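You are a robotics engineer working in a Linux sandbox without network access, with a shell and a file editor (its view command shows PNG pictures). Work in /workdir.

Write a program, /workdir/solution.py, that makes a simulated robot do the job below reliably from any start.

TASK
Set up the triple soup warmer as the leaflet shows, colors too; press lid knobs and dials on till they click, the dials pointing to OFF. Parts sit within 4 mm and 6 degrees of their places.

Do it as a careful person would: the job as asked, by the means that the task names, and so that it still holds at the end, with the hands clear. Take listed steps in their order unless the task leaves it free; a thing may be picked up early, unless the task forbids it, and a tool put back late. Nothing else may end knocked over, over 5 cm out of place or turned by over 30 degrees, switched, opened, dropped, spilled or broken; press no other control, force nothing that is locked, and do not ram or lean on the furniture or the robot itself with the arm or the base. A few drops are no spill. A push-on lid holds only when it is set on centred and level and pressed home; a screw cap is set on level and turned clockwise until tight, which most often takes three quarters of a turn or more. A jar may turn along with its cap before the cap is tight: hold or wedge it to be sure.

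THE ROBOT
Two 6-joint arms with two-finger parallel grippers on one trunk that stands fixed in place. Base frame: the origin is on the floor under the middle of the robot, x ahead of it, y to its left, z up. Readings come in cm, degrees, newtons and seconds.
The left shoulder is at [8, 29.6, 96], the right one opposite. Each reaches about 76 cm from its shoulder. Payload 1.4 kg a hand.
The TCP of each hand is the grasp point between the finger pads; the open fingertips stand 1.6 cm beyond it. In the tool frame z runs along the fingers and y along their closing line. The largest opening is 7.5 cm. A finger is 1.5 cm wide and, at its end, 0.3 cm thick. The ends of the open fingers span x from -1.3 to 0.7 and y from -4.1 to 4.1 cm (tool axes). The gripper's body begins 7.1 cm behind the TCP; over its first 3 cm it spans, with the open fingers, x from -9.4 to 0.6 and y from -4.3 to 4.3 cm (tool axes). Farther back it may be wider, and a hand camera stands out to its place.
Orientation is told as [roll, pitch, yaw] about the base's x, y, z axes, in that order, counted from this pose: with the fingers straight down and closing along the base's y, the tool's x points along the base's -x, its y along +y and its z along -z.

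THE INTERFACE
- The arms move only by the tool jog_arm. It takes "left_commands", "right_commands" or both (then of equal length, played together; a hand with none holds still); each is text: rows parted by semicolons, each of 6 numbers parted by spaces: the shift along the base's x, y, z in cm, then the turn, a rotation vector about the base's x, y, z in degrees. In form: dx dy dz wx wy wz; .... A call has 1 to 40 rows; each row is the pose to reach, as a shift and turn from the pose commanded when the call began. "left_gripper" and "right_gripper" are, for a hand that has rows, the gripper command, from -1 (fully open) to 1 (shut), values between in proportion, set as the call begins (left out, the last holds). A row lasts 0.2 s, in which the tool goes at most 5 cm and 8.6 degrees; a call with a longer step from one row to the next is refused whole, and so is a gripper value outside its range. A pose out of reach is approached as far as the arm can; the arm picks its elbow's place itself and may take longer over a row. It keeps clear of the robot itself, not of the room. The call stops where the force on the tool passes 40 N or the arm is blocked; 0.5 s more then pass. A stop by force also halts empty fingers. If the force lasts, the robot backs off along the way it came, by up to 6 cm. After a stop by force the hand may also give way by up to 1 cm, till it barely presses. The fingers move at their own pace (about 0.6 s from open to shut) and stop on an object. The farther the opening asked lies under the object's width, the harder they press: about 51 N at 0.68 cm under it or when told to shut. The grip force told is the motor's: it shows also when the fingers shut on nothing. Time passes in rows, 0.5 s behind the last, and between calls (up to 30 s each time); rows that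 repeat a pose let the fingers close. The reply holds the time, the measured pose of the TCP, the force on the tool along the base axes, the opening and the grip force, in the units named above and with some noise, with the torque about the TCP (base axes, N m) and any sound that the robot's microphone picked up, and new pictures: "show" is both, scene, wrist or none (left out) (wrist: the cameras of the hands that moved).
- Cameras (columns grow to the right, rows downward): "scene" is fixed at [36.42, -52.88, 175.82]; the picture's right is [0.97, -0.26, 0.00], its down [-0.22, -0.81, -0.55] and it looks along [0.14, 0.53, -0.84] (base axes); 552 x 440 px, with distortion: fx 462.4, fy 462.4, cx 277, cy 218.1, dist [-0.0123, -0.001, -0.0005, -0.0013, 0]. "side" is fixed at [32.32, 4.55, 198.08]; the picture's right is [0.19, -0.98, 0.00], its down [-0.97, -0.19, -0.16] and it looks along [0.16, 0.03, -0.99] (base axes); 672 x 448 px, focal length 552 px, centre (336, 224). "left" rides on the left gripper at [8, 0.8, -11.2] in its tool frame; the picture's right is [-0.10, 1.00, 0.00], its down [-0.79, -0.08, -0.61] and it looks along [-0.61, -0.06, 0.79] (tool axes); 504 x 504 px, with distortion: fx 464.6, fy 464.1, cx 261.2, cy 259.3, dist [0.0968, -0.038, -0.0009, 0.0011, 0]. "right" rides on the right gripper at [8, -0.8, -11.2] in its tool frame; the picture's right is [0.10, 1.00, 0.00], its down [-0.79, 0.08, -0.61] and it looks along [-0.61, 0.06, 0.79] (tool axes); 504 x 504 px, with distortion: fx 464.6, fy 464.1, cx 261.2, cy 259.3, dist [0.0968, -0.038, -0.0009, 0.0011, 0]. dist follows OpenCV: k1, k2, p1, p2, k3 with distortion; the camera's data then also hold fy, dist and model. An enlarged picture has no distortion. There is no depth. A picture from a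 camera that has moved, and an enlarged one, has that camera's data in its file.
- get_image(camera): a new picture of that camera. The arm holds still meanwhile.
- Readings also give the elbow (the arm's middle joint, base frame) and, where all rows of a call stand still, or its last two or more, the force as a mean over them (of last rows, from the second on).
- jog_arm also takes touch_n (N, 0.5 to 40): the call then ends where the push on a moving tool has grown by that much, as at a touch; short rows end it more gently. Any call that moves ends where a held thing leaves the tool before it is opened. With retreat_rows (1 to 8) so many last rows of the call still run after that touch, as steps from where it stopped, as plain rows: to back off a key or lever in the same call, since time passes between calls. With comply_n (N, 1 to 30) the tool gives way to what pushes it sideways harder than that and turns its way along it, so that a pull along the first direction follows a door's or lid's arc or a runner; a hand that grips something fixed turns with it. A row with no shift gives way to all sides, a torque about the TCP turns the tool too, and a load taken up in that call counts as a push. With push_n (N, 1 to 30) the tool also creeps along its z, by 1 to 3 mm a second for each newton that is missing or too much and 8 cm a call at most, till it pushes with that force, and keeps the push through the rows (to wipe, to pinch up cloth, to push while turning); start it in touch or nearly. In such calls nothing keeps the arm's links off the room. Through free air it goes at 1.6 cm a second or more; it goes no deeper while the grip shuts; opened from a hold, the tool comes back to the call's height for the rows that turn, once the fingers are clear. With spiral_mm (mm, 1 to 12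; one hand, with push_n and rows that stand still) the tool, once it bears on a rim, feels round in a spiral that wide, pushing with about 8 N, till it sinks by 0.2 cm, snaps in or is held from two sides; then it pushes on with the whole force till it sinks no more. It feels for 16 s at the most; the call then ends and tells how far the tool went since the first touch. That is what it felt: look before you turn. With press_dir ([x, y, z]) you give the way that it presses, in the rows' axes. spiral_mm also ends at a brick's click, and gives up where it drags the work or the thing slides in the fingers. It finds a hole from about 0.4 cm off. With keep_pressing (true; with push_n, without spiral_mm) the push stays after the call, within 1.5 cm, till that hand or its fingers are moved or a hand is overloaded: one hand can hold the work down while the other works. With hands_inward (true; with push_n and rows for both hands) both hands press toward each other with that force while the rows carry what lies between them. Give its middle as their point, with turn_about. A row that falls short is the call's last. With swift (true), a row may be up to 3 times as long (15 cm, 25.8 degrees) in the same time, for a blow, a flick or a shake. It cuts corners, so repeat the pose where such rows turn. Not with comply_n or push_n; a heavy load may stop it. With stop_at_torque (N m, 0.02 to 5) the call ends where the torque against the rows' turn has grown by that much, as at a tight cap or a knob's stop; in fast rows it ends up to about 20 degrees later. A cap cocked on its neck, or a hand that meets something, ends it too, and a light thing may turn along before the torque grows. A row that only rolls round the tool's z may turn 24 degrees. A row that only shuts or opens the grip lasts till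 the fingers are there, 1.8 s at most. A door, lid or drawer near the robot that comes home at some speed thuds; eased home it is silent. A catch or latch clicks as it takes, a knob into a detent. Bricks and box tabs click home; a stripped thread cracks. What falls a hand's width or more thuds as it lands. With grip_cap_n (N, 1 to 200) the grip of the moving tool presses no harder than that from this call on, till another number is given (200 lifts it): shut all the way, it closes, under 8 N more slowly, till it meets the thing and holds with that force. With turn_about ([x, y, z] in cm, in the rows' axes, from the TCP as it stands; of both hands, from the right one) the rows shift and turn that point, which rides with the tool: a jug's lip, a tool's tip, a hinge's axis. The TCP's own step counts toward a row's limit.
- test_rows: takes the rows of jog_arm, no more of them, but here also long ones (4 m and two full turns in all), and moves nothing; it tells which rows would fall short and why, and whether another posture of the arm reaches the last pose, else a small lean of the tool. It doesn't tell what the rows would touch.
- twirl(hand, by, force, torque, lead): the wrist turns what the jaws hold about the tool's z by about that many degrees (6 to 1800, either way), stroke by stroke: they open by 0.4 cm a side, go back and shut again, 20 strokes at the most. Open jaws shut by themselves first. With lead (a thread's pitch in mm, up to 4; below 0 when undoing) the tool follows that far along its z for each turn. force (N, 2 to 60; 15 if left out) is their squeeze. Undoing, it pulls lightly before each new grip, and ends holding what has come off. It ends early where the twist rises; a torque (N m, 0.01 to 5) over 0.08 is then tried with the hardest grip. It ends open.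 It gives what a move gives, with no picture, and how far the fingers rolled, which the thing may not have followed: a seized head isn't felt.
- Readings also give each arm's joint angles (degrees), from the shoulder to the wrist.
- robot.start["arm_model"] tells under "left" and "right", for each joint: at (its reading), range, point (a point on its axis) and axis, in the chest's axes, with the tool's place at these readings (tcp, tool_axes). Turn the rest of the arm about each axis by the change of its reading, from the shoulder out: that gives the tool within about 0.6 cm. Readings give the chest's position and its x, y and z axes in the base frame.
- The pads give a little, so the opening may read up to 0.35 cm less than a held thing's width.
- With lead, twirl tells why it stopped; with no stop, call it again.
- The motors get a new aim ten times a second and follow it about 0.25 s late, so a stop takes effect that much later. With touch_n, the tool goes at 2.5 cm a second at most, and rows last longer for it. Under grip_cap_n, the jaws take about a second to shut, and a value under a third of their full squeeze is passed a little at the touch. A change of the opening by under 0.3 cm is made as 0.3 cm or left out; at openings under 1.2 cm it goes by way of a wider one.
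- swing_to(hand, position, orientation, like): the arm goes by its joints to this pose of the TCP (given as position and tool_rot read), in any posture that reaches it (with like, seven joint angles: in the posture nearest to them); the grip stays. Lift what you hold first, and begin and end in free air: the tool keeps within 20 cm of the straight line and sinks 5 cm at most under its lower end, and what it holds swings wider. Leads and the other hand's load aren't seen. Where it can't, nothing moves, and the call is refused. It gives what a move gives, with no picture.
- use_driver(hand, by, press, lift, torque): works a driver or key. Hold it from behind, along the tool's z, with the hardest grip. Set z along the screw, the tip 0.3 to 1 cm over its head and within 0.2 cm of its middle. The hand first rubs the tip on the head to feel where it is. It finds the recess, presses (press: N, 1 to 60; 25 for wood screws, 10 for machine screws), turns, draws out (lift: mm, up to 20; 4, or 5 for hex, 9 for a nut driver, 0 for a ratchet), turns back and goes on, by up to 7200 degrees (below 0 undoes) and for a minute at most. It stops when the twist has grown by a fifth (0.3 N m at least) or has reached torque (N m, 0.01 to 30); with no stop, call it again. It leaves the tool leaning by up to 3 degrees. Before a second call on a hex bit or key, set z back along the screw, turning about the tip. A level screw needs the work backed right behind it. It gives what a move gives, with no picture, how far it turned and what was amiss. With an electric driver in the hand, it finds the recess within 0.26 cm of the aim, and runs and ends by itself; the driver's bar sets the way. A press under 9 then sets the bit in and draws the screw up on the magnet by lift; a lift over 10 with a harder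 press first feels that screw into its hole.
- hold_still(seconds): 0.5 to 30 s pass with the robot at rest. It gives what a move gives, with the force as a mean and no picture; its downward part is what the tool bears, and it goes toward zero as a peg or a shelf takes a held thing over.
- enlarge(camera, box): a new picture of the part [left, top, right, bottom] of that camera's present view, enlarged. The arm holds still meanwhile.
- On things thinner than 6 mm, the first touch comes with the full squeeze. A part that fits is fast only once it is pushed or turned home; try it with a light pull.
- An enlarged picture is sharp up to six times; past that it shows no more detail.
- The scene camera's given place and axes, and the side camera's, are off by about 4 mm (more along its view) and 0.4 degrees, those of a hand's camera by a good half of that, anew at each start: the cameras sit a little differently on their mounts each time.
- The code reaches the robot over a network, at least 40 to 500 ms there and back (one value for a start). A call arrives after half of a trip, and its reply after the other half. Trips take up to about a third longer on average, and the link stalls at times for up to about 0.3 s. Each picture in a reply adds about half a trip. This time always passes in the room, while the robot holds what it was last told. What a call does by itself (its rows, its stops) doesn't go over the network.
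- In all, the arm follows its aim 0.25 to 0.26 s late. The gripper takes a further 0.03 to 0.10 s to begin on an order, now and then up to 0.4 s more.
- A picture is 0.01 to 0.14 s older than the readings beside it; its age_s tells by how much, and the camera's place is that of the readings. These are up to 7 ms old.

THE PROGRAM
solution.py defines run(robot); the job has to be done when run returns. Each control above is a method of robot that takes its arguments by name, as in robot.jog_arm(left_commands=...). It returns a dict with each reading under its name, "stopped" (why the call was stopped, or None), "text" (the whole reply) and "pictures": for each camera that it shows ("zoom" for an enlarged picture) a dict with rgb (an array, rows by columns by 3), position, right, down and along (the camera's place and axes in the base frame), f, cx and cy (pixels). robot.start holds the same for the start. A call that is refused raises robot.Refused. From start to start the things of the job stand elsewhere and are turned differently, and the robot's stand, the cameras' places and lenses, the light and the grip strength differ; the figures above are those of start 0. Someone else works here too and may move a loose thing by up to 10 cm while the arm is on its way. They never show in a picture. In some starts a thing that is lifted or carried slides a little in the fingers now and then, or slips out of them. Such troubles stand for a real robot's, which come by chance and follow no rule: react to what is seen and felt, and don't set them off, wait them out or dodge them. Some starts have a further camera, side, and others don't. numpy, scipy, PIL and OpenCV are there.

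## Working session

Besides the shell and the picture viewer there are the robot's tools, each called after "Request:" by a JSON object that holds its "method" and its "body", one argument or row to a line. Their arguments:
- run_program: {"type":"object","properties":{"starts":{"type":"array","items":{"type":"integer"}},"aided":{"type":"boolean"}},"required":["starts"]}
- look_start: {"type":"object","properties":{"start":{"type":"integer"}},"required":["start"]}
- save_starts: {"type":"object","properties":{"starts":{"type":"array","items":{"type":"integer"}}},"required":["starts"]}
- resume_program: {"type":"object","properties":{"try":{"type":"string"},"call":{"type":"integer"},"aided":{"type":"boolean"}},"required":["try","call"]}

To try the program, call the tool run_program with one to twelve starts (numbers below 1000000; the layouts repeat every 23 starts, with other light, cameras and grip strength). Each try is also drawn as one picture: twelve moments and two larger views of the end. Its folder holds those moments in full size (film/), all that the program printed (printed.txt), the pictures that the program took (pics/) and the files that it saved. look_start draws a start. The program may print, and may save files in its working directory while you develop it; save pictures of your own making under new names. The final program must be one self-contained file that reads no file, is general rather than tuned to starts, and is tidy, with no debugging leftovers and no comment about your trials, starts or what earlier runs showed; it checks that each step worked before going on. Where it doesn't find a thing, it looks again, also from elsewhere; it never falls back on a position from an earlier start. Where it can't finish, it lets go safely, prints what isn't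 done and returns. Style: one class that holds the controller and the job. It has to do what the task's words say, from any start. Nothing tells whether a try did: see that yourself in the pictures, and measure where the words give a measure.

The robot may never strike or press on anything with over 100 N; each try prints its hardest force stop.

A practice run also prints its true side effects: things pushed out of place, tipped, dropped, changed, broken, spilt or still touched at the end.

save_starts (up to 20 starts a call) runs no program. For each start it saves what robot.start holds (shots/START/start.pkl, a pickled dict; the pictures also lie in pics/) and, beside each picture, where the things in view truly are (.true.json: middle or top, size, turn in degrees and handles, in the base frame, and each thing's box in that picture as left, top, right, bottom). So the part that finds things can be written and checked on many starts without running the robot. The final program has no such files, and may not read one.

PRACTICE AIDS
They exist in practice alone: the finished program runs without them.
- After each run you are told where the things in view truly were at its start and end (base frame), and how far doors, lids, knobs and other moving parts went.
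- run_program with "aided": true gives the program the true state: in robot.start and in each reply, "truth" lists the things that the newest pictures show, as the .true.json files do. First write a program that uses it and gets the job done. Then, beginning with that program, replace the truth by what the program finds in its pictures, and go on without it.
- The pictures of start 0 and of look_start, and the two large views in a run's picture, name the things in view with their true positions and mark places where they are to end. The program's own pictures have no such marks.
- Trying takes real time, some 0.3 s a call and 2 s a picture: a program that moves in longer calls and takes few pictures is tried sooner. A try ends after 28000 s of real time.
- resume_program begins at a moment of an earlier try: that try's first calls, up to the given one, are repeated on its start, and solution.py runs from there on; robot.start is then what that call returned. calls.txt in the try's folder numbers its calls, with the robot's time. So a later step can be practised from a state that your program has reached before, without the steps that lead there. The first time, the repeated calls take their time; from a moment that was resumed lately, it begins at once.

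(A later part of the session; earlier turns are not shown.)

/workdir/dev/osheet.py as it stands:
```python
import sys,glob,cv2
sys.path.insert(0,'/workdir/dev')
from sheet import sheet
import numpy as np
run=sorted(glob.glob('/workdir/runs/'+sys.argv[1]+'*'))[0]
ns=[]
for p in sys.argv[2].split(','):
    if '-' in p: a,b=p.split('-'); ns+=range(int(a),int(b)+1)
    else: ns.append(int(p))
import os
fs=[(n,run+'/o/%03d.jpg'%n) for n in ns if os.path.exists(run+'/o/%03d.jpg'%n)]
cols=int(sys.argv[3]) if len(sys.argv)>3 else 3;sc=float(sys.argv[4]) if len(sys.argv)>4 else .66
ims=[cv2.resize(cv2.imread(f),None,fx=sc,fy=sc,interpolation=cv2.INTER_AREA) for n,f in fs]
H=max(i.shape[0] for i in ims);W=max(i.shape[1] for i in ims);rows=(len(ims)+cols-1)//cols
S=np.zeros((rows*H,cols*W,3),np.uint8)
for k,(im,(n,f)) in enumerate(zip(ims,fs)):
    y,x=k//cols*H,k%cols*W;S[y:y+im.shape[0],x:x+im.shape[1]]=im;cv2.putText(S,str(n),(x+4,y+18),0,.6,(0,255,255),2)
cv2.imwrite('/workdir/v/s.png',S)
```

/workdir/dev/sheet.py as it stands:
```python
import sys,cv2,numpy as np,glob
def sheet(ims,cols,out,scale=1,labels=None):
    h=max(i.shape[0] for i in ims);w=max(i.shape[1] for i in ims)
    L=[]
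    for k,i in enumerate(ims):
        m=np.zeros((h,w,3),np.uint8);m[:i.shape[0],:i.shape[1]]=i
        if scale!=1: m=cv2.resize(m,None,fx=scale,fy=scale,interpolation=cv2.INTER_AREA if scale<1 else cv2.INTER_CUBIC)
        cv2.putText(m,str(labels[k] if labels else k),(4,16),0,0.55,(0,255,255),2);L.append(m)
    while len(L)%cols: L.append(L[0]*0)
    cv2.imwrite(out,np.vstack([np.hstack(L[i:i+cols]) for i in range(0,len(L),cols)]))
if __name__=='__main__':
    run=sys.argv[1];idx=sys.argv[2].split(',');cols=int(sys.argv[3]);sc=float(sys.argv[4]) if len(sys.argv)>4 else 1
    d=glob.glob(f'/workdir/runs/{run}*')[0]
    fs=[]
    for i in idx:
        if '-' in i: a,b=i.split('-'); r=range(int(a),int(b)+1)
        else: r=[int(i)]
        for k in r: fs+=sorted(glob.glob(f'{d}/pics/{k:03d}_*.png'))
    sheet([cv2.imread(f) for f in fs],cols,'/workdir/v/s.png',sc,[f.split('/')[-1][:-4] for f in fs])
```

```bash
cd /workdir; sed -n 1,400p runs/028_start77/log.txt | awk '$1>=36 && $1<=122' | cut -c1-200; ls runs/028_start77/loc*
```

```text
36 t80   push [ -0.  -0. -23.] 6 F [-2.  1.  4.] off [-0.04  0.05  0.02]
37 t82   grip 4.6 -> 4.58
39 t84   see left re45 wa86 di89 | dial [-9.45 10.11 3.65 | -0.4 -0.7 0.6] sd[0.09 0.04 0.06]
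40 t84   see right re48 re43 ma95 cu78 ra58 cr47 wa66 di90 | dial [-9.39 10.11 3.62 | 0.1 -0.9 0.1] sd[0.03 0.03 0.03]
40 t84 CHECKPOINT dial real 156 cpu 22 17:02:50
40 t84 PICK dial [46.76 -8.70 74.81 | -0.1 -0.1 25.4] left cost 4.4 tilt 28 az -7->-30 drop 0.1 to [55.91 14.37 79.71] final lean 0->0
42 t96   see left li74 li60 kn85 kn83 di74 kn77 di-1! | dial [-10.51 11.00 0.81 | -0.1 -0.0 25.1] sd[0.13 0.1  0.02]
43 t96   see scene li92 ma88 wa83 kn86 kn89 li100 di-3! | dial [-10.51 11.00 0.81 | -0.1 -0.1 25.1] sd[0.13 0.1  0.02]
43 t96 MISHAP in carry_out
44 t100 CHECKPOINT dial real 174 cpu 27 17:03:23
46 t106   see scene wa87 li73 li80 li83 re62 kn96 
47 t106   see side li98 li97 li100 ra40! di79 wa80 
47 t106 LOCATE dial True [46.77 -8.7  75.  ] 2 [59.66 -4.47 75.38 | 68.8 71.1 -67.4]
48 t106   see scene wa96 li86 li86 li86 kn90 kn93 | dial [59.66 -4.47 75.38 | 68.8 71.1 -67.4] sd[0.39 0.3  0.29]
49 t106   see side li96 wa83 li99 ma92 ra68 kn89 di67 | dial [59.73 -4.46 75.26 | 69.4 70.6 -67.2] sd[0.38 0.25 0.22]
50 t106   see left wa94 li81 li81 re58 ma79 kn86 | dial [59.74 -4.47 75.27 | 69.4 70.6 -67.2] sd[0.38 0.25 0.22]
51 t106   see right wa88 li88 kn92 di10! | dial [59.74 -4.46 75.27 | 69.4 70.7 -67.2] sd[0.38 0.25 0.22]
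51 t106 CONFIRM True [59.74 -4.46 75.27 | 69.4 70.7 -67.2] lean 91
51 t106 NOT SEATED dial [2.83 -18.72 -2.33 | 70.7 69.8 -68.5]
51 t106 NOT SEATED dial [2.83 -5.22 -2.33 | 70.7 69.8 -68.5]
51 t106 REVIEW
52 t106   see scene re65 re65 di88 ma39! ra33! wa93 | warmer [65.61 17.94 74.09 | 0.0 0.0 1.8] sd[0.21 0.24 0.09]
53 t106   see side re70 di87 ma92 ra53 wa95 | warmer [65.63 17.85 74.00 | -0.0 0.0 1.7] sd[0.2  0.22 0.03]
54 t106   see left re39! re24! di85 wa93 | warmer [65.63 17.85 74.01 | -0.0 -0.0 1.7] sd[0.2  0.22 0.03]
55 t106   see right ma99 ma92 di90 ra46! wa89 | warmer [65.63 17.85 74.00 | -0.0 -0.0 1.7] sd[0.2  0.22 0.02]
55 t106 CONFIRM True [65.63 17.85 74.00 | -0.0 -0.0 1.7] lean 0
56 t106   see scene wa95 re68 re78 cr100 di87 | dial [-9.40 10.10 3.62 | 0.1 -0.4 0.5] sd[0.02 0.02 0.02]
57 t106   see side wa92 re77 cr77 re79 di84 | dial [-9.40 10.10 3.62 | 0.2 -0.4 0.6] sd[0.02 0.02 0.02]
58 t106   see left wa93 re39! re57 di83 | dial [-9.39 10.10 3.62 | 0.1 -0.4 0.5] sd[0.02 0.02 0.02]
59 t106   see right wa89 cr82 cr53! ma100 di90 | dial [-9.39 10.11 3.62 | 0.2 -0.5 0.5] sd[0.02 0.02 0.01]
59 t106 SEATED dial [0.01 0.01 0.02 | 0.2 -0.5 0.5]
59 t106 CHECKPOINT dial real 236 cpu 66 17:05:25
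59 t106 PICK dial [46.84 -18.26 74.81 | -0.1 0.1 70.5] right cost 5.5 tilt 38 az 71->2 drop 0.1 to [56.17  0.65 79.67] final lean 0->0
61 t170   see right wa48 li93 kn80 cr22! li67 cr43! di78 | dial [-10.50 1.41 0.81 | -0.1 0.1 70.0] sd[0.11 0.11 0.01]
62 t172   steer 1 [ 0.54  0.11  0.22  0.43 -0.57 -0.1 ] -> [-0.07  0.01  0.09  0.1   0.23  0.53]
64 t174   see right li90 wa47 kn74 li61 kn78 cr70 di90 | dial [-10.50 1.41 0.82 | -0.0 0.1 70.0] sd[0.11 0.11 0.01]
65 t176   steer 1 [ 0.35 -0.1   0.   -0.25 -0.69 -0.29] -> [-0.03  0.07  0.08  0.01 -0.32  0.5 ]
66 t178   grip 0 -> 2.92
68 t180   see right wa33! li92 kn78 li66 cr41! kn84 di82 | dial [0.68 0.01 1.96 | -0.9 -142.1 0.2] sd[0.11 0.05 0.08] inhand [0.68 0.01 1.96 | -0.9 -142.1 0.2]
70 t189   see right li93 di21! wa94 di92 | dial [-9.58 -17.19 6.74 | -0.3 0.1 0.5] sd[0.08 0.04 0.05] inhand [0.70 0.00 1.95 | -0.9 -142.0 0.1]
72 t192   see right li87 di31! wa92 di95 | dial [-9.52 -17.19 5.49 | -0.4 0.0 0.3] sd[0.07 0.03 0.04] inhand [0.71 0.00 1.92 | -1.0 -142.3 0.2]
73 t192   see left li86 li82 kn88 ma87 ma98 kn95 wa88 di91 | dial [-9.52 -17.19 5.48 | -0.5 -0.0 0.3] sd[0.04 0.03 0.03] inhand [0.72 0.00 1.92 | -1.0 -142.3 0.2]
76 t197   steer 3 [ 0.11  0.29 -0.18  0.48  0.08 -0.29] -> [-0.05 -0.09  0.04 -0.25  0.43 -0.31]
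76 t197   lower from [0.05 0.09 1.36]
78 t200   push [-0. -0. -4.] 1 F [1.5 1.1 2.1] off [-0.1  -0.11 -0.15]
78 t200   lower True off [-0.1  -0.11 -0.15 -0.37  0.16  0.04] F [1.5 1.1 2.1]
79 t204   push [ -0.  -0. -17.] 6 F [-2.6 -1.3  2.4] off [ 0.03 -0.02  0.12]
80 t208   push [ -0.  -0. -23.] 6 F [-3.2 -3.2  0.6] off [ 0.   -0.07  0.  ]
81 t209   grip 4.6 -> 4.63
83 t211   see right li90 di27! wa93 di92 | dial [-9.44 -16.91 3.66 | 0.2 -0.1 -0.6] sd[0.1  0.04 0.06]
84 t211   see left li80 li86 ma85 kn85 ma87 ra28! wa94 di86 | dial [-9.42 -16.91 3.65 | -0.1 -0.2 -0.6] sd[0.04 0.04 0.03]
84 t211 CHECKPOINT dial real 342 cpu 94 17:08:18
84 t211 MISHAP in advance
84 t211 CHECKPOINT dial real 342 cpu 114 17:09:07
86 t238   see scene wa91 li78 li76 li82 di94 kn93 
87 t238   see side wa81 li98 li96 ra32! di81 ma93 
88 t238   see left wa87 re43 li72 li82 ra38! re27! 
89 t238   see right wa87 li90 ma88 di76 ra23! cr56 
89 t238 LOCATE dial True [59.8  -4.47 75.  ] 4 [48.14 -11.49 74.61 | 0.3 -11.8 -1.6]
90 t238   see scene li84 li88 li86 wa83 di97 kn90 di24! | dial [48.14 -11.49 74.61 | 0.3 -11.8 -1.5] sd[0.27 0.27 0.39]
91 t238   see side li98 li96 ma88 ra50 li100 kn91 di87 | dial [48.07 -11.50 74.56 | -2.1 -9.4 25.6] sd[0.18 0.18 0.37]
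91 t238 CONFIRM True [48.07 -11.50 74.56 | -2.1 -9.4 25.6] lean 10
91 t238 NOT SEATED dial [-9.06 -25.39 -3.04 | -2.2 -9.4 23.8]
91 t238 REVIEW
92 t238   see scene re65 re67 di93 di93 ma41! ra36! wa94 | warmer [65.59 17.93 74.07 | 0.0 0.0 1.8] sd[0.18 0.21 0.09]
93 t238   see side re73 di87 ma92 ra53 wa96 | warmer [65.61 17.85 74.00 | -0.0 0.0 1.8] sd[0.18 0.19 0.03]
94 t238   see left re36! re31! di86 wa93 | warmer [65.61 17.85 74.01 | -0.0 0.0 1.8] sd[0.18 0.19 0.03]
95 t238   see right di86 ma91 ma98 di89 ra40! wa89 | warmer [65.62 17.85 74.00 | -0.0 0.0 1.8] sd[0.18 0.19 0.02]
95 t238 CONFIRM True [65.62 17.85 74.00 | -0.0 0.0 1.8] lean 0
96 t238   see scene wa96 re65 re74 cr100 di87 | dial [-9.39 10.11 3.62 | 0.2 -0.5 0.6] sd[0.01 0.01 0.01]
97 t238   see side wa93 re76 cr78 re76 di85 | dial [-9.39 10.11 3.62 | 0.2 -0.4 0.6] sd[0.01 0.01 0.01]
98 t238   see left wa93 re41! re54 di84 | dial [-9.39 10.11 3.62 | 0.2 -0.5 0.6] sd[0.01 0.01 0.01]
99 t238   see right wa88 cr82 re79 ma79 cr51! di90 | dial [-9.39 10.11 3.62 | 0.2 -0.5 0.6] sd[0.01 0.01 0.01]
99 t238 SEATED dial [0.01 0.01 0.02 | 0.2 -0.5 0.6]
100 t238   see scene wa91 li82 li85 kn97 di95 | dial [-9.41 -16.91 3.63 | -0.0 -0.1 -0.3] sd[0.02 0.02 0.01]
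101 t238   see side wa91 li97 ma85 ra71 di81 | dial [-9.41 -16.91 3.63 | -0.0 -0.1 -0.2] sd[0.01 0.02 0.01]
102 t238   see left wa88 li81 di89 | dial [-9.40 -16.91 3.63 | -0.1 -0.2 -0.3] sd[0.01 0.02 0.01]
103 t238   see right wa90 li93 di83 | dial [-9.40 -16.91 3.63 | -0.1 -0.2 -0.2] sd[0.01 0.01 0.01]
103 t238 SEATED dial [-0.00 -0.01 0.03 | -0.1 -0.2 -0.2]
103 t238 CHECKPOINT dial real 417 cpu 205 17:14:07
103 t238 PICK dial [48.07 -11.51 74.56 | -2.1 -9.4 25.6] right cost 4.5 tilt 44 az 2->24 drop 0.1 to [ 44.71 -14.92  76.89] RELAY lean 10->0
105 t285   see right li52 li46 kn83 kn68 kn71 di65 di47 | dial [48.02 -11.50 74.85 | -2.2 -8.8 26.1] sd[0.18 0.17 0.05]
106 t287   steer 1 [ 0.51  0.41  0.82  0.04 -0.47  0.64] -> [-0.23 -0.01  0.07 -0.6   0.9   0.49]
108 t289   see right li35! li43! kn85 kn81 di96 kn77 di35! | dial [48.02 -11.50 74.85 | -2.3 -8.8 26.1] sd[0.18 0.17 0.05]
109 t289   see scene li87 li89 kn96 kn86 kn85 li92 di8! | dial [48.02 -11.50 74.85 | -2.3 -8.8 26.1] sd[0.18 0.17 0.05]
109 t289 MISHAP in carry_out
110 t292 CHECKPOINT dial real 434 cpu 210 17:14:34
112 t296   see scene wa88 li76 li79 li82 di92 kn94 
113 t296   see side li97 li98 li97 ra20! di77 ma87 
113 t296 LOCATE dial True [ 48.02 -11.5   75.  ] 2 [48.04 -11.50 74.68 | -0.1 -11.4 -1.0]
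114 t296   see scene li84 li89 li86 wa79 di97 kn91 di24! | dial [48.04 -11.50 74.68 | -0.1 -11.5 -1.0] sd[0.26 0.26 0.39]
115 t296   see side li97 li97 ma90 ra49 li100 kn89 di89 | dial [47.98 -11.49 74.62 | 0.1 -9.3 -0.9] sd[0.16 0.16 0.37]
115 t296 CONFIRM True [47.98 -11.49 74.62 | 0.1 -9.3 -0.9] lean 9
115 t296 NOT SEATED dial [-9.07 -25.39 -2.99 | -0.1 -9.3 -2.6]
115 t296 REVIEW
116 t296   see scene re67 re67 di92 di95 ma44! ra31! wa94 | warmer [65.53 17.92 74.06 | -0.0 0.0 1.8] sd[0.17 0.2  0.09]
117 t296   see side re71 di89 ma92 ra54 wa96 | warmer [65.55 17.85 73.99 | -0.0 0.0 1.8] sd[0.16 0.17 0.03]
118 t296   see left re34! re30! di83 wa93 | warmer [65.55 17.85 74.00 | -0.0 0.0 1.8] sd[0.16 0.17 0.02]
119 t296   see right di87 ma93 ma100 di91 ra47! cr80 wa91 | warmer [65.55 17.85 73.99 | -0.0 0.0 1.8] sd[0.16 0.17 0.02]
119 t296 CONFIRM True [65.55 17.85 73.99 | -0.0 0.0 1.8] lean 0
120 t296   see scene wa95 re66 re81 cr100 di87 | dial [-9.39 10.11 3.62 | 0.2 -0.5 0.7] sd[0.01 0.01 0.01]
121 t296   see side wa93 re76 cr80 re76 di84 | dial [-9.39 10.11 3.62 | 0.2 -0.5 0.7] sd[0.01 0.01 0.01]
122 t296   see left wa93 re39! re65 di85 | dial [-9.39 10.11 3.62 | 0.2 -0.5 0.7] sd[0.01 0.01 0.01]
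runs/028_start77/loc_113.pkl
runs/028_start77/loc_144.pkl
runs/028_start77/loc_146.pkl
runs/028_start77/loc_150.pkl
runs/028_start77/loc_152.pkl
runs/028_start77/loc_157.pkl
runs/028_start77/loc_159.pkl
runs/028_start77/loc_164.pkl
runs/028_start77/loc_166.pkl
runs/028_start77/loc_171.pkl
runs/028_start77/loc_177.pkl
runs/028_start77/loc_185.pkl
runs/028_start77/loc_187.pkl
runs/028_start77/loc_191.pkl
runs/028_start77/loc_193.pkl
runs/028_start77/loc_196.pkl
runs/028_start77/loc_201.pkl
runs/028_start77/loc_210.pkl
runs/028_start77/loc_212.pkl
runs/028_start77/loc_215.pkl
runs/028_start77/loc_217.pkl
runs/028_start77/loc_221.pkl
runs/028_start77/loc_223.pkl
runs/028_start77/loc_239.pkl
runs/028_start77/loc_241.pkl
runs/028_start77/loc_47.pkl
runs/028_start77/loc_89.pkl
```

```bash
cd /workdir; python3 dev/osheet.py 028_start77 40-51 4 0.6
```

```text
(no output)
```

View /workdir/v/s.png

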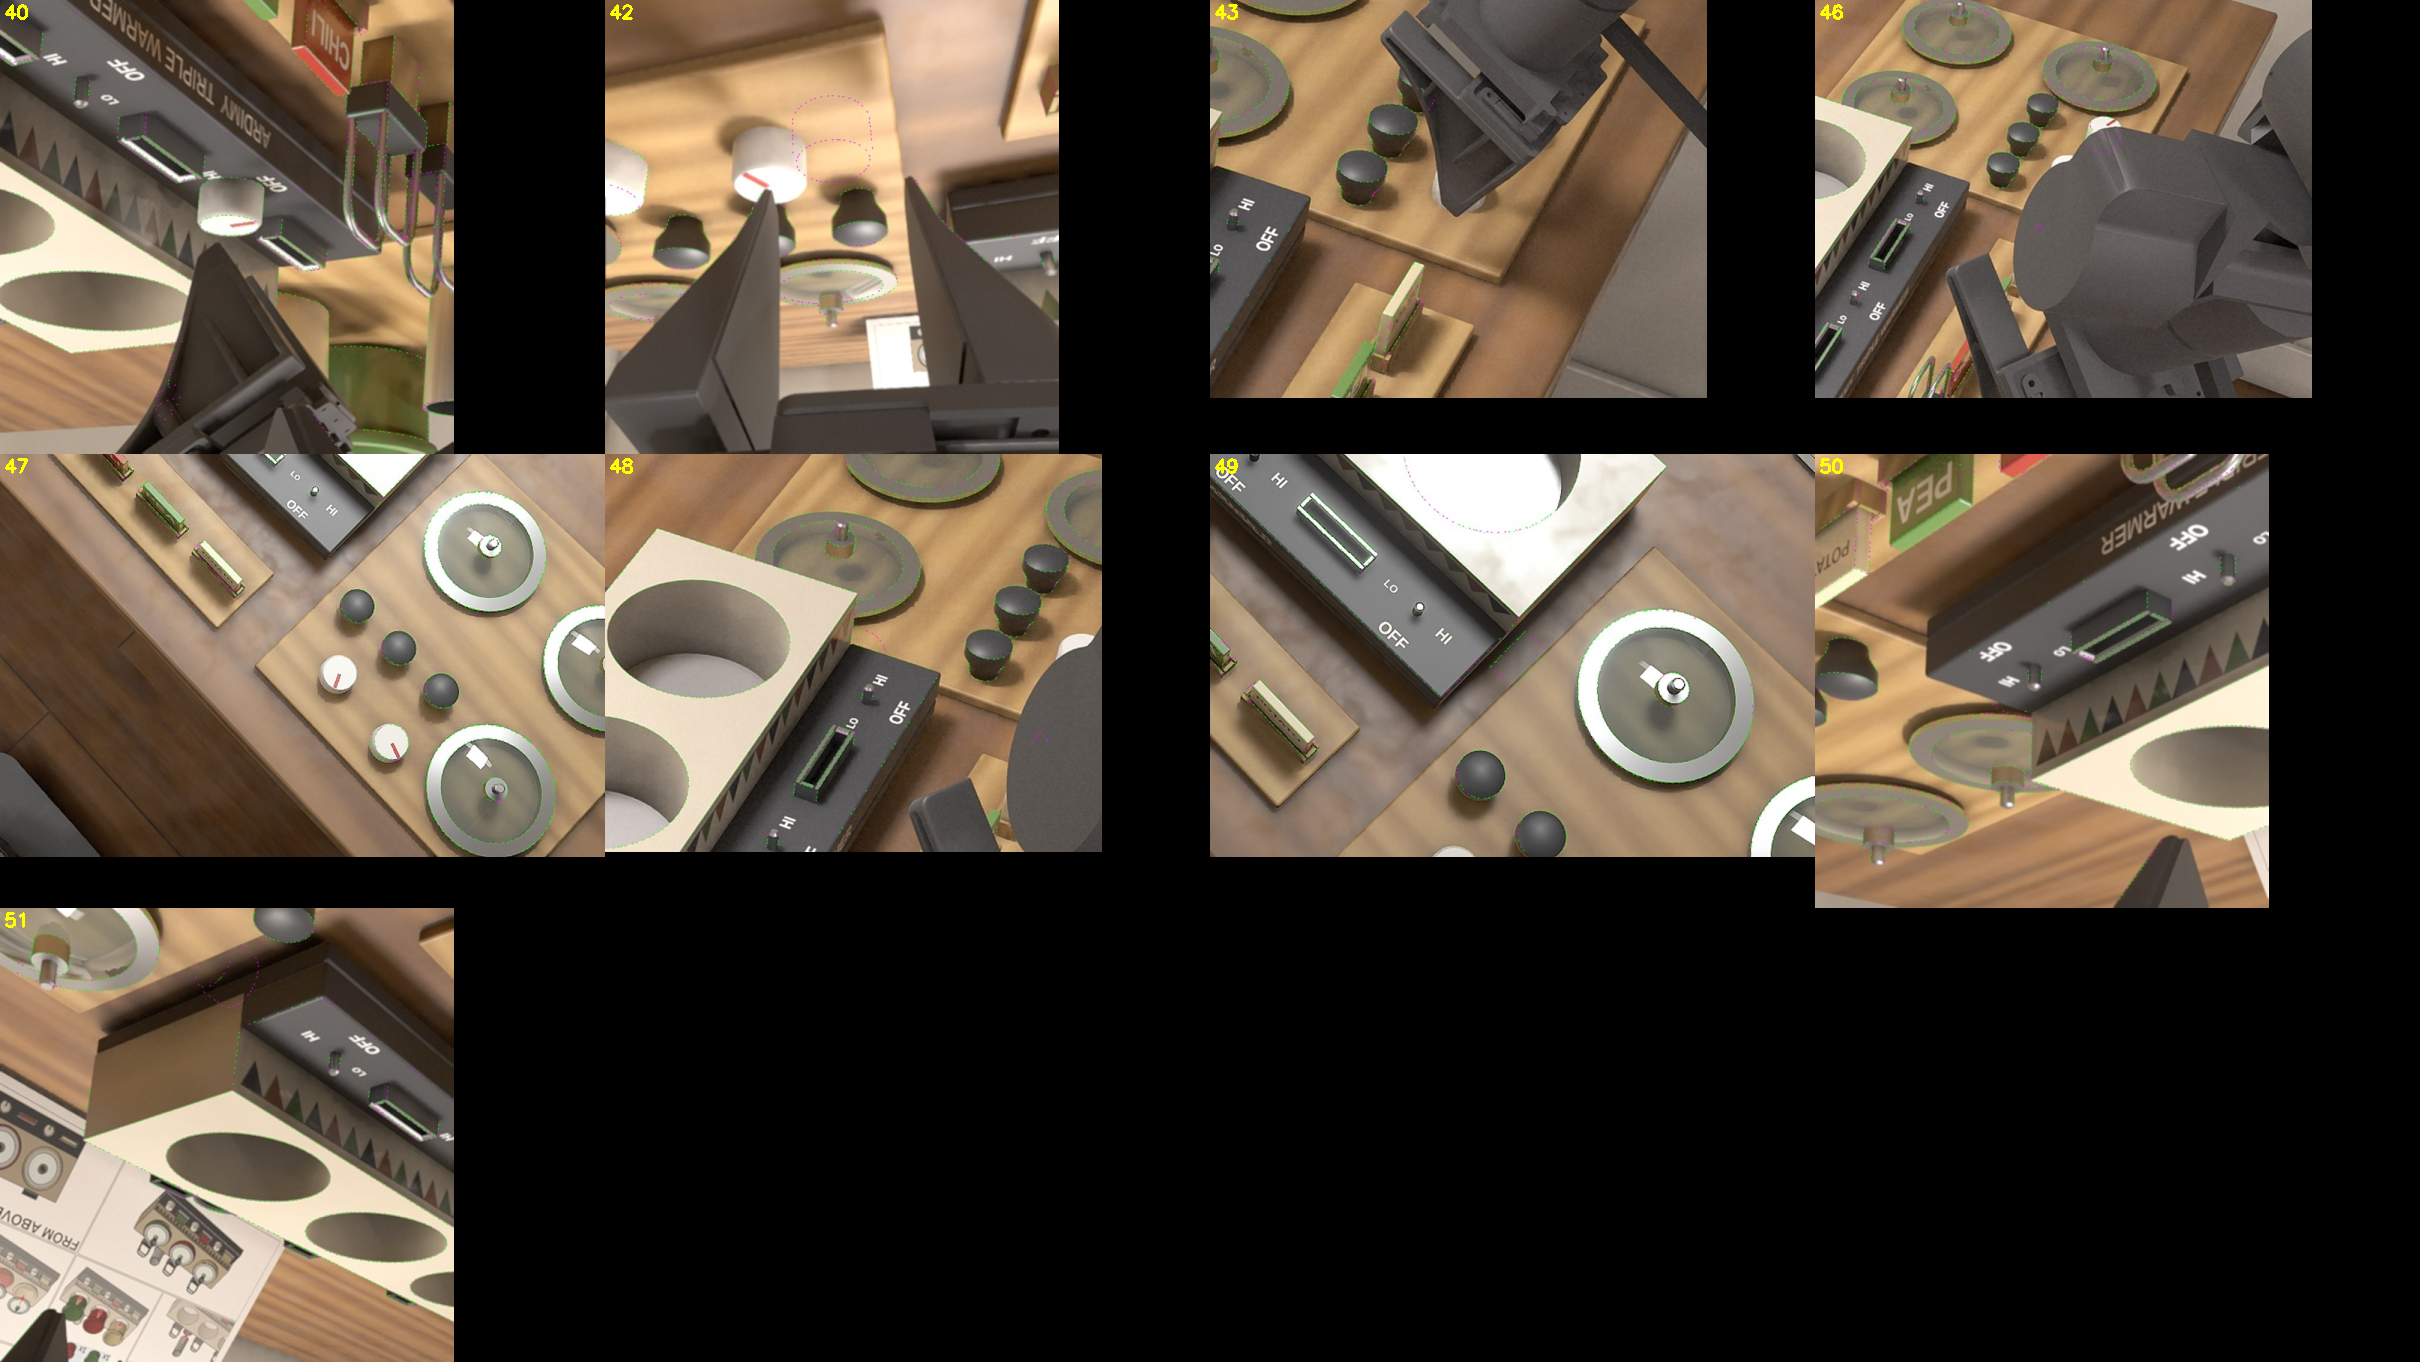

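```bash
cd /workdir; for d in runs/02[1-8]*; do f=$d/log.txt; [ -f $f ] || f=$d/printed.txt; grep -n "slipped out\|isn't where\|grip on the\|has moved\|didn't come" $f | sed "s|^|$(basename $d) |" | cut -c1-120; done; ls runs/*/loc_*.pkl | wc -l; ls runs/*/loc_*.pkl | cut -d/ -f2 | uniq -c
```

```text
022_start3 373:the lid isn't where it was
022_start6 410:the lid slipped out of the fingers
022_start8 262:the cream crock slipped out of the fingers
023_start10 346:the lid isn't where it was
023_start12 445:the knob isn't where it was
023_start17 314:the cream crock slipped out of the fingers
023_start17 358:the cream crock isn't where it was
023_start17 370:the cream crock isn't where it was
023_start17 412:the cream crock isn't where it was
023_start18 988:the rest isn't where it was
023_start18 1023:the rest isn't where it was
023_start18 1035:the rest isn't where it was
023_start18 1326:the fingers didn't come round the cream crock
023_start18 1340:the fingers didn't come round the cream crock
023_start18 1366:the fingers didn't come round the cream crock
023_start18 1380:the fingers didn't come round the cream crock
023_start18 1394:the fingers didn't come round the cream crock
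023_start18 1402:the fingers didn't come round the green crock
023_start18 1410:the fingers didn't come round the cream crock
023_start18 1424:the fingers didn't come round the cream crock
023_start18 1432:the fingers didn't come round the green crock
023_start19 352:the lid isn't where it was
023_start22 347:the grip on the lid failed
025_start23 415:the knob isn't where it was
025_start24 350:the lid isn't where it was
025_start40 378:the grip on the lid failed
025_start44 241:the red crock slipped out of the fingers
026_start50 207:the lid isn't where it was
026_start51 299:the knob isn't where it was
026_start52 108:the red crock isn't where it was
026_start52 172:the fingers didn't come round the cream crock
026_start52 193:the fingers didn't come round the cream crock
026_start54 89:the red crock isn't where it was
026_start57 87:the red crock isn't where it was
027_start59 217:the cup slipped out of the fingers
027_start59 264:the cup slipped out of the fingers
027_start61 412:the knob isn't where it was
027_start67 346:the grip on the lid failed
028_start72 90:the warmer isn't where it was
028_start73 94:the warmer isn't where it was
028_start74 140:the grip on the lid failed
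028_start75 47:the dial isn't where it was
028_start75 61:the dial isn't where it was
028_start77 41:the dial isn't where it was
028_start77 121:the dial isn't where it was
106
      7 026_start50
     14 026_start51
      7 026_start52
      5 026_start53
      9 026_start54
      7 026_start55
      3 026_start56
      5 026_start57
      2 027_start59
      1 027_start61
      2 028_start75
      3 028_start76
     27 028_start77
      7 028_start78
      1 028_start79
      1 028_start80
      1 028_start81
      2 028_start82
      2 028_start83
```

```bash
cd /workdir; grep -B9 -A7 "slipped out" runs/027_start59/log.txt | cut -c1-170; grep -h -B7 -A4 "slipped out" runs/025*/log.txt | cut -c1-170 | head -70
```

```text
226 t414 SEATED rest [-0.02 0.03 0.01 | -0.1 1.2 0.1]
226 t414 CHECKPOINT cup real 958 cpu 83 16:17:22
226 t414 PICK cup [50.19 51.99 74.78 | -0.3 0.1 8.5] left cost 9.3 tilt 64 az 24->-8 drop 1.7 to [73.54 11.15 84.48] final lean 0->0
228 t425   see left cr72 cr60 cr81 cu69 | cup [-7.19 -6.77 0.79 | -0.2 0.1 -0.0] sd[0.17 0.17 0.01]
228 t425   steer 0 [-0.24 -0.03 -0.1   0.16 -0.39  0.57] -> [-0.24 -0.03 -0.1   0.16 -0.39  0.57]
230 t428   see left cr80 cr44 cr86 cu77 | cup [-7.20 -6.78 0.80 | -0.2 0.2 -0.1] sd[0.17 0.17 0.01]
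231 t430   steer 1 [ 0.14  0.07 -0.17  0.56 -0.29 -0.07] -> [ 0.1   0.03 -0.08  0.48 -0.21 -0.14]
232 t432   grip 0 -> 3.9
    TEXT 233 stopped in row 5 (left hand): the held thing left the tool; the commanded pose is now the measured one
the cup slipped out of the fingers
234 t434 MISHAP in carry_out
235 t436 CHECKPOINT cup real 995 cpu 87 16:18:03
237 t441   see scene cr87 cr93 cr70 wa98 ra62 
238 t441   see side cr89 cr80 wa90 cr73 di76 ma92 
239 t441   see right wa77 cr77 cr83 ra72 cr73 ma93 
239 t441 LOCATE cup True [50.7 52.3 75. ] 3 [50.19 51.92 74.80 | -0.4 0.0 0.2]
240 t441   see scene cr87 cr98 cr87 ra87 cu87 | cup [50.20 51.93 74.85 | -0.3 -0.1 0.1] sd[0.21 0.22 0.16]
--
258 t441 SEATED rest [-0.00 -0.02 0.03 | -0.1 0.4 0.0]
258 t441 CHECKPOINT cup real 1064 cpu 107 16:19:36
258 t441 PICK cup [50.17 51.92 74.81 | -0.2 0.0 0.2] left cost 8.7 tilt 64 az 24->-8 drop 1.7 to [73.57 11.13 84.49] final lean 0->0
260 t470   see left cr72 cr65 cr70 cu72 | cup [50.15 51.91 74.82 | -0.2 0.1 0.1] sd[0.2  0.2  0.02]
260 t470   steer 0 [ 0.05 -0.05  0.15  0.38 -0.54  0.06] -> [ 0.05 -0.05  0.15  0.38 -0.54  0.06]
262 t473   see left cr80 cr59 cr85 cu77 | cup [50.14 51.91 74.83 | -0.2 0.1 0.1] sd[0.2  0.2  0.02]
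262 t473   steer 0 [-0.    0.03 -0.09 -0.12 -0.24  0.08] -> [-0.    0.03 -0.09 -0.12 -0.24  0.08]
263 t476   grip 0 -> 3.87
    TEXT 264 stopped in row 5 (left hand): the held thing left the tool; the commanded pose is now the measured one
the cup slipped out of the fingers
265 t479 MISHAP in carry_out
266 t481 CHECKPOINT cup real 1090 cpu 111 16:20:10
268 t485   see scene cr86 cr92 cr69 wa94 ra57 
269 t485   see side cr89 cr81 wa91 cr73 di75 ma92 
270 t485   see right wa76 cr80 cr84 ra73 cr67 ma96 
270 t485 LOCATE cup True [50.57 52.16 75.  ] 3 [50.46 51.64 74.81 | -0.3 0.0 0.0]
271 t485   see scene cr88 cr98 cr88 ra88 wa90 cu85 | cup [50.46 51.64 74.85 | -0.4 -0.1 0.0] sd[0.18 0.19 0.16]
253 t542   see left cr86 cr76 cr81 | red crock [-7.19 6.82 0.80 | -0.1 -0.1 0.4] sd[0.17 0.17 0.01]
253 t542   steer 0 [-0.17  0.12 -0.25  0.32 -0.32  0.31] -> [-0.17  0.12 -0.25  0.32 -0.32  0.31]
255 t544   see left cr85 cr68 cr80 | red crock [-7.19 6.82 0.80 | -0.1 -0.1 0.4] sd[0.17 0.17 0.01]
255 t544   steer 0 [ 0.13  0.01 -0.19  0.1  -0.32 -0.34] -> [ 0.13  0.01 -0.19  0.1  -0.32 -0.34]
256 t547   grip 0 -> 1.13
258 t549   see left cr84 cr65 cr77 | red crock [3.98 5.08 6.64 | 20.7 -143.7 -6.4] sd[0.12 0.05 0.08] inhand [3.98 5.08 6.64 | 20.7 -143.7 -6.4]
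    TEXT 259 stopped in row 7 (left hand): the held thing left the tool; the commanded pose is now the measured one
the red crock slipped out of the fingers
260 t553 MISHAP in carry_out
261 t555 CHECKPOINT crock real 1022 cpu 126 14:06:43
263 t560   see scene cr83 cr82 wa92 ma87 
264 t560   see side cr78 cr80 ra66 
```

```bash
cd /workdir; python3 dev/osheet.py 028_start78 95-104 4 0.6; cp v/s.png v/s1.png; python3 dev/osheet.py 028_start77 142-150 4 0.6; cp v/s.png v/s2.png; python3 dev/osheet.py 028_start76 93-100 4 0.6; grep "^14[0-9] \|^15[0-9] " runs/028_start77/log.txt | cut -c1-150
```

```text
140 t356 CHECKPOINT rest real 520 cpu 250 17:17:05
142 t360   see scene wa94 cr94 re59 re59 cu56 ra63 
143 t360   see side wa88 re80 re74 cr73 cu61 cr85 
144 t360   see right wa77 re64 re56 cr72 ra56 cr77 
144 t360 LOCATE rest False [56.28 36.56 75.  ] 3 [44.93 42.03 77.79 | 74.3 65.9 -74.3]
146 t394   see left wa87 re46 cr75 re62 cu49 di67 
146 t394 LOCATE rest False [56.28 36.56 75.  ] 4 [51.85 27.95 73.94 | -17.4 2.1 165.3]
148 t428   see scene wa94 cr93 re60 re57 cr98 cu58 
149 t428   see side wa89 re81 cr86 re75 cu64 cr72 
150 t428   see right wa81 re60 re59 cr80 cr74 ra59 
150 t428 LOCATE rest False [50. 42. 75.] 3 [51.52 28.20 73.94 | 17.4 2.1 -165.3]
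152 t462   see left wa85 re55 cr63 cu54 ra29! di43! 
152 t462 LOCATE rest False [50. 42. 75.] 4 [48.74 32.21 84.55 | 0.0 155.0 0.0]
154 t496   see scene wa96 cr93 cu71 cr100 di76 
155 t496   see side cr86 wa88 cr77 cu62 
156 t496   see left wa90 re36! di82 cr70 
157 t496   see right wa87 cr79 re79 ma86 di92 cr61 
157 t496 LOCATE rest False [72. 42. 75.] 4 [69.75 29.29 88.83 | -18.7 154.0 4.1]
159 t532   see left wa80 cr78 
159 t532 LOCATE rest False [72. 42. 75.] 4 [78.99 29.06 80.88 | 0.0 142.0 0.0]
```

View /workdir/v/s1.png

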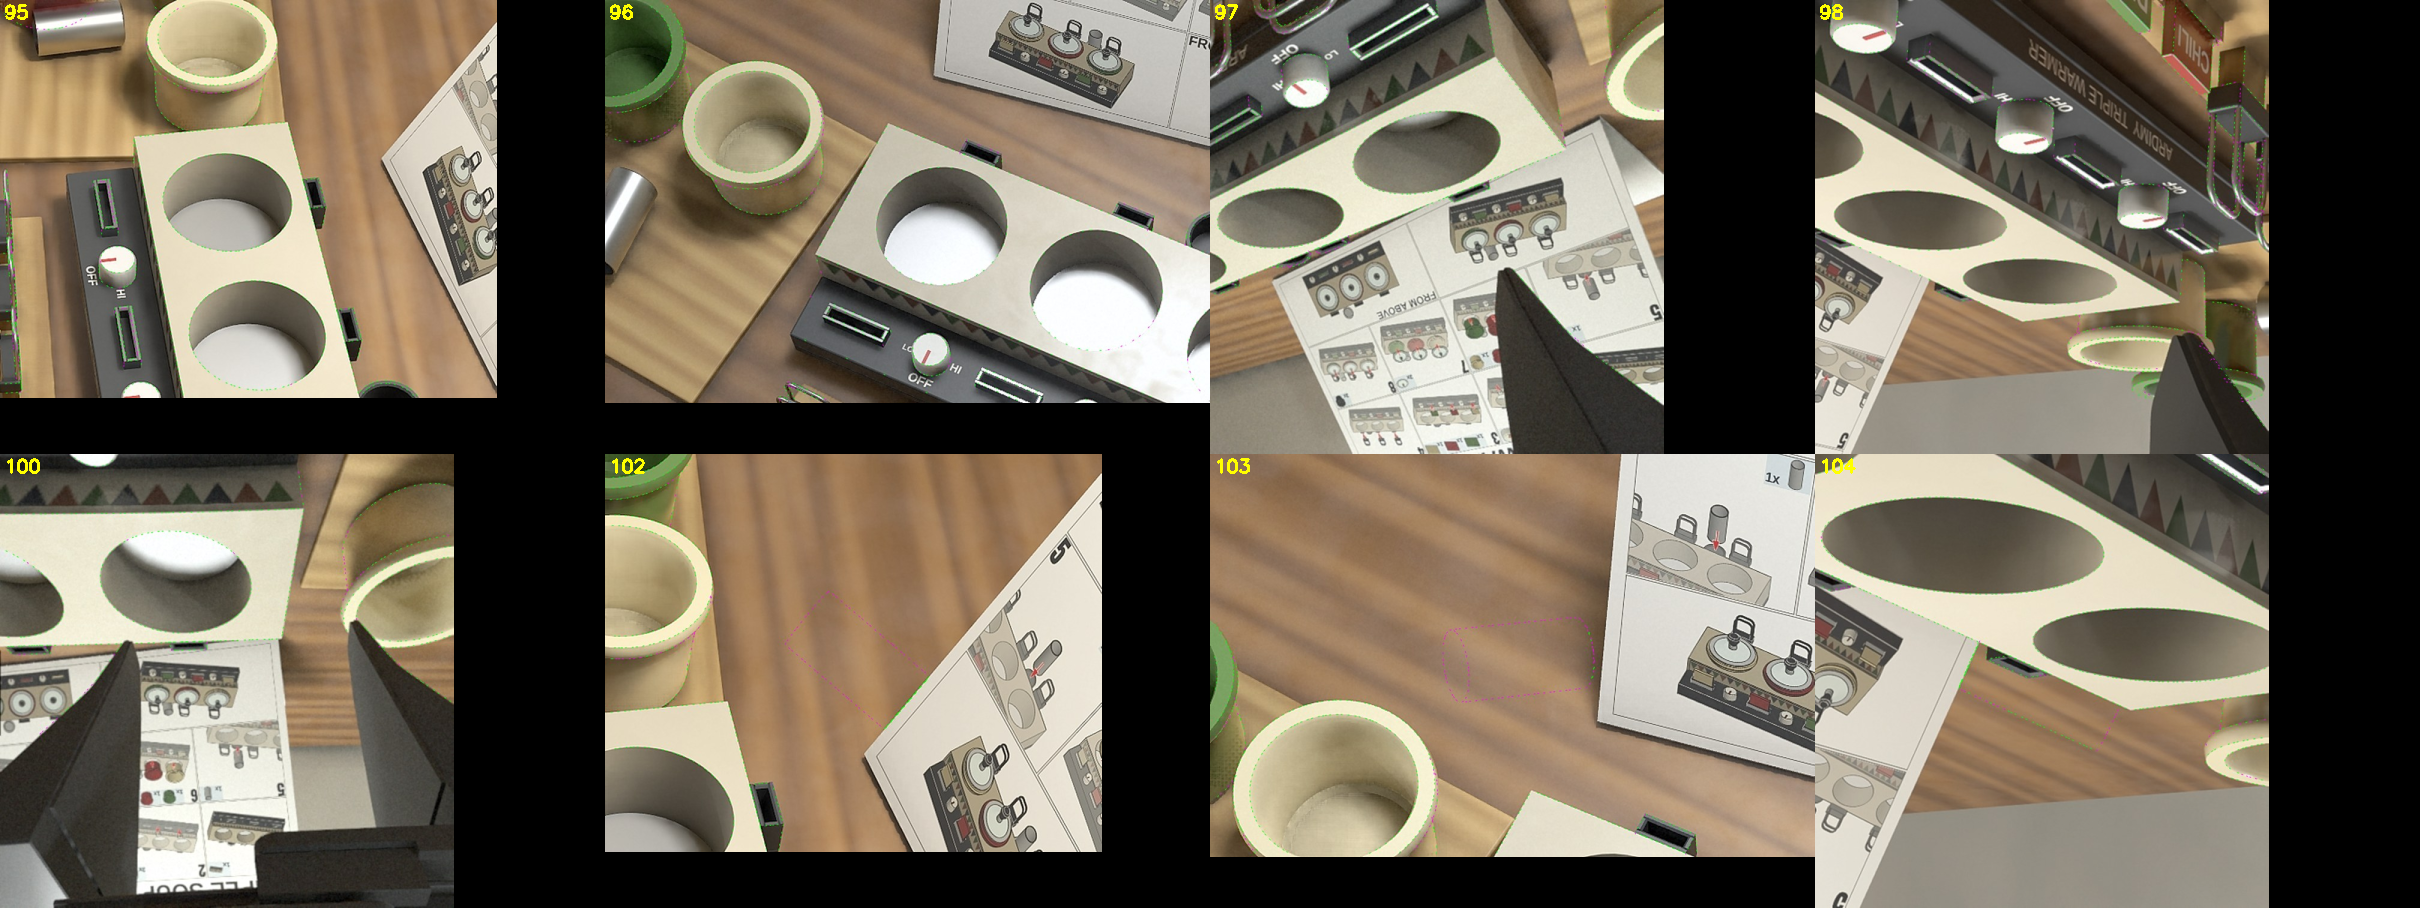

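View /workdir/v/s2.png

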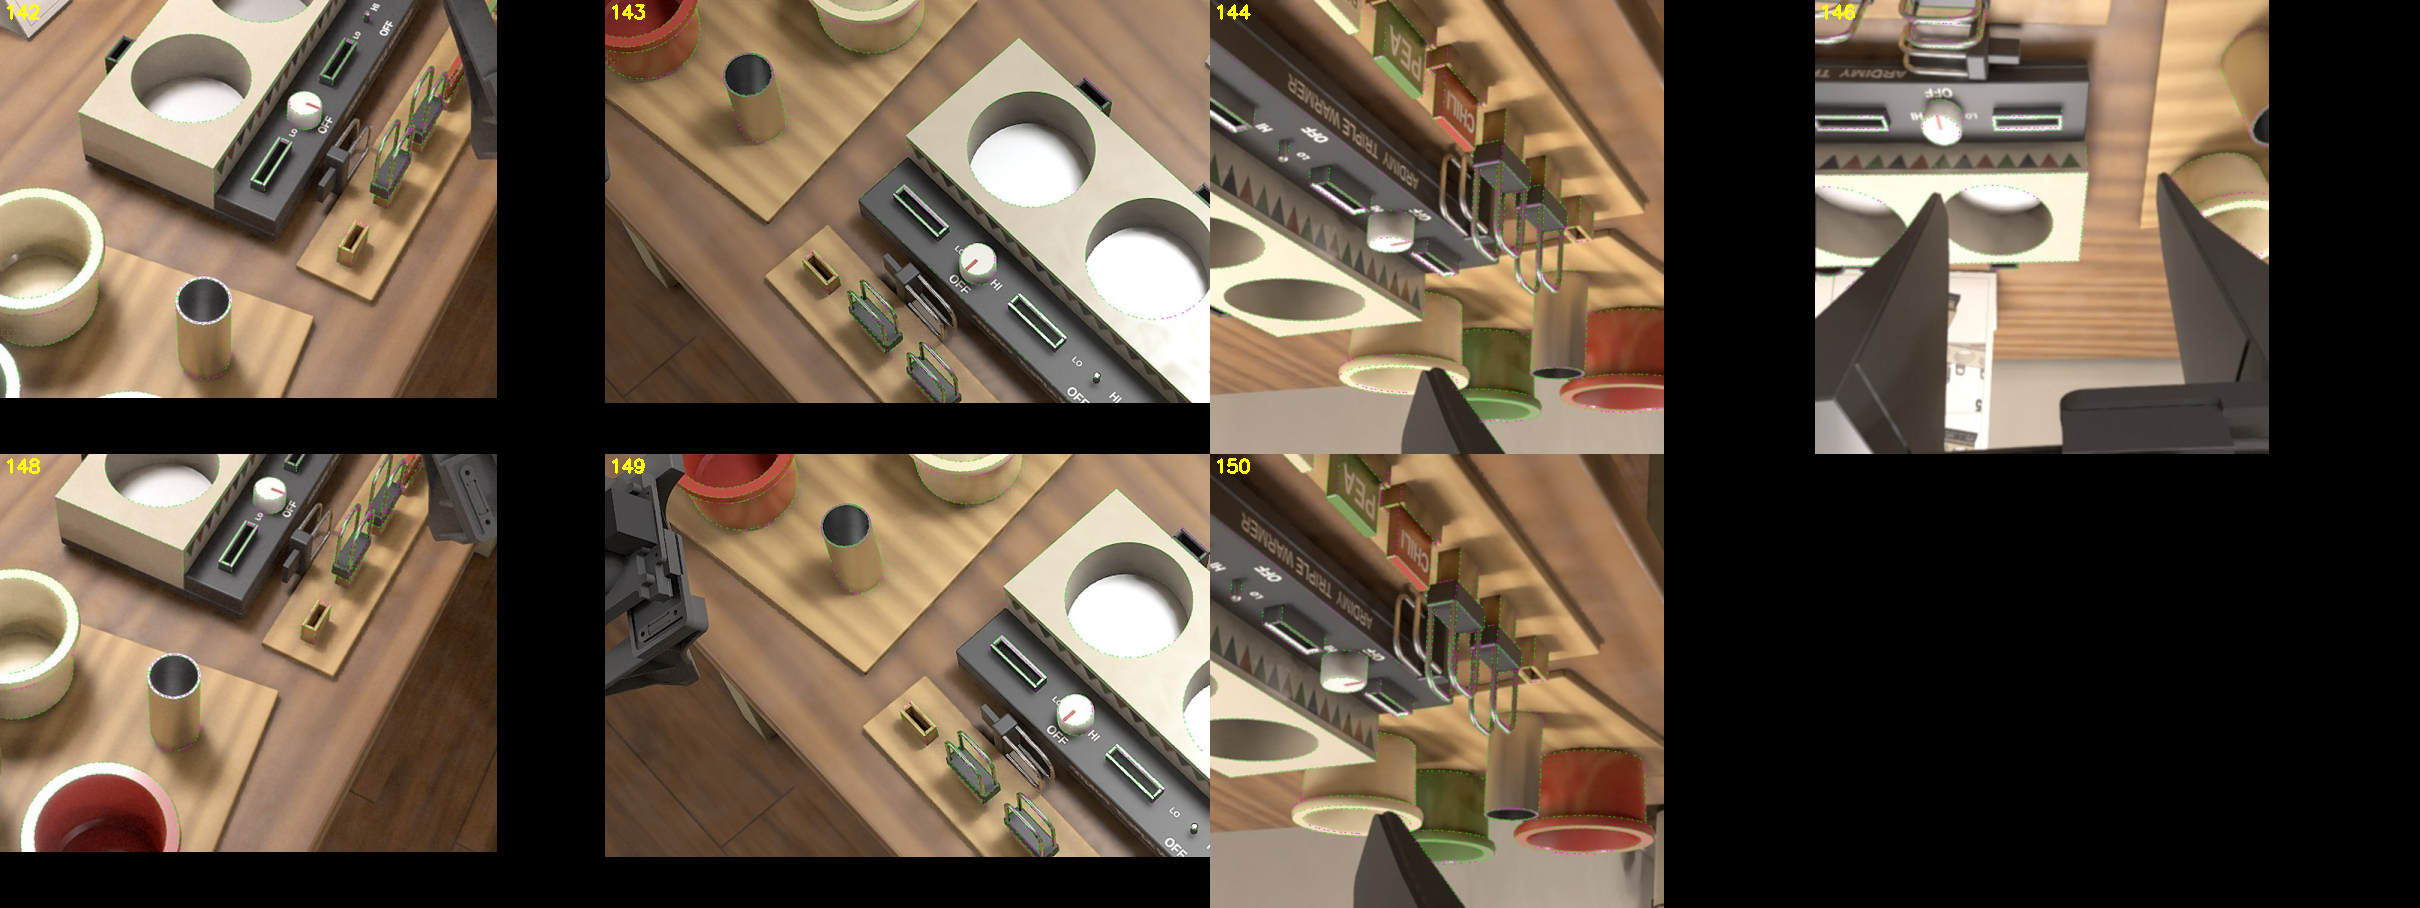

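```bash
cd /workdir; awk '$1>=92 && $1<=104' runs/028_start78/log.txt | cut -c1-170; ls dev; cat dev/t_loc*.py 2>/dev/null | head -60; nproc; free -g | head -2
```

```text
92 t191 MISHAP in carry_out
93 t193 CHECKPOINT cup real 361 cpu 40 17:05:11
95 t197   see scene wa90 cr83 re57 re51 re61 di87 
96 t197   see side wa89 cr86 cr78 di90 re67 
97 t197   see left wa93 cr90 re59 di87 re37! 
98 t197   see right wa86 re53 cr78 cr66 ma95 di86 
98 t197 LOCATE cup False [68.07 37.7  75.  ] 4 [77.01 30.95 75.58 | 8.0 50.6 -16.8]
100 t232   see left wa95 cr78 
100 t232 LOCATE cup True [68.07 37.7  75.  ] 4 [77.88 49.79 78.52 | 44.6 101.1 -24.6]
102 t265   see scene cr85 wa99 cr90 cu44 | cup [77.89 49.59 78.57 | 43.0 102.3 -24.9] sd[0.24 0.32 0.24]
103 t265   see side cr87 wa96 cr79 cu6! | cup [77.90 49.61 78.56 | 43.2 102.2 -24.7] sd[0.23 0.31 0.24]
104 t265   see right wa97 cr75 cu70 | cup [77.89 49.64 78.53 | 43.2 102.0 -24.8] sd[0.14 0.3  0.24]
104 t265 CONFIRM True [77.89 49.64 78.53 | 43.2 102.0 -24.8] lean 109
104 t265 NOT SEATED cup [4.36 37.00 2.03 | 45.4 101.3 -26.3]
104 t265 REVIEW
__pycache__
arm2.py
build.py
cam.py
ctl.py
dbg.py
devrun.py
ed.py
err1.pkl
err1.py
err14.pkl
fit.py
gb.pkl
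geo_base.py
geo_parts.py
gp.pkl
job.py
job_025.py
kin.py
mk.sh
mont.py
ortho.py
osheet.py
plan2.sh
plot.py
reach.py
rep.sh
shapefit.py
sheet.py
t_blk.py
t_blk2.py
t_boards.py
t_c2.py
t_collect.py
t_crop.py
t_dial.py
t_dial2.py
t_dial3.py
t_err.py
t_fingers.py
t_land.py
t_leaf.py
t_load.py
t_moves.py
t_mv.py
t_par.py
t_plan.py
t_reach.py
t_replay.py
t_right.py
t_s2.py
t_s3.py
t_shapes.py
views.pkl
2
               total        used        free      shared  buff/cache   available
Mem:               3           0           3           0           0           3
```

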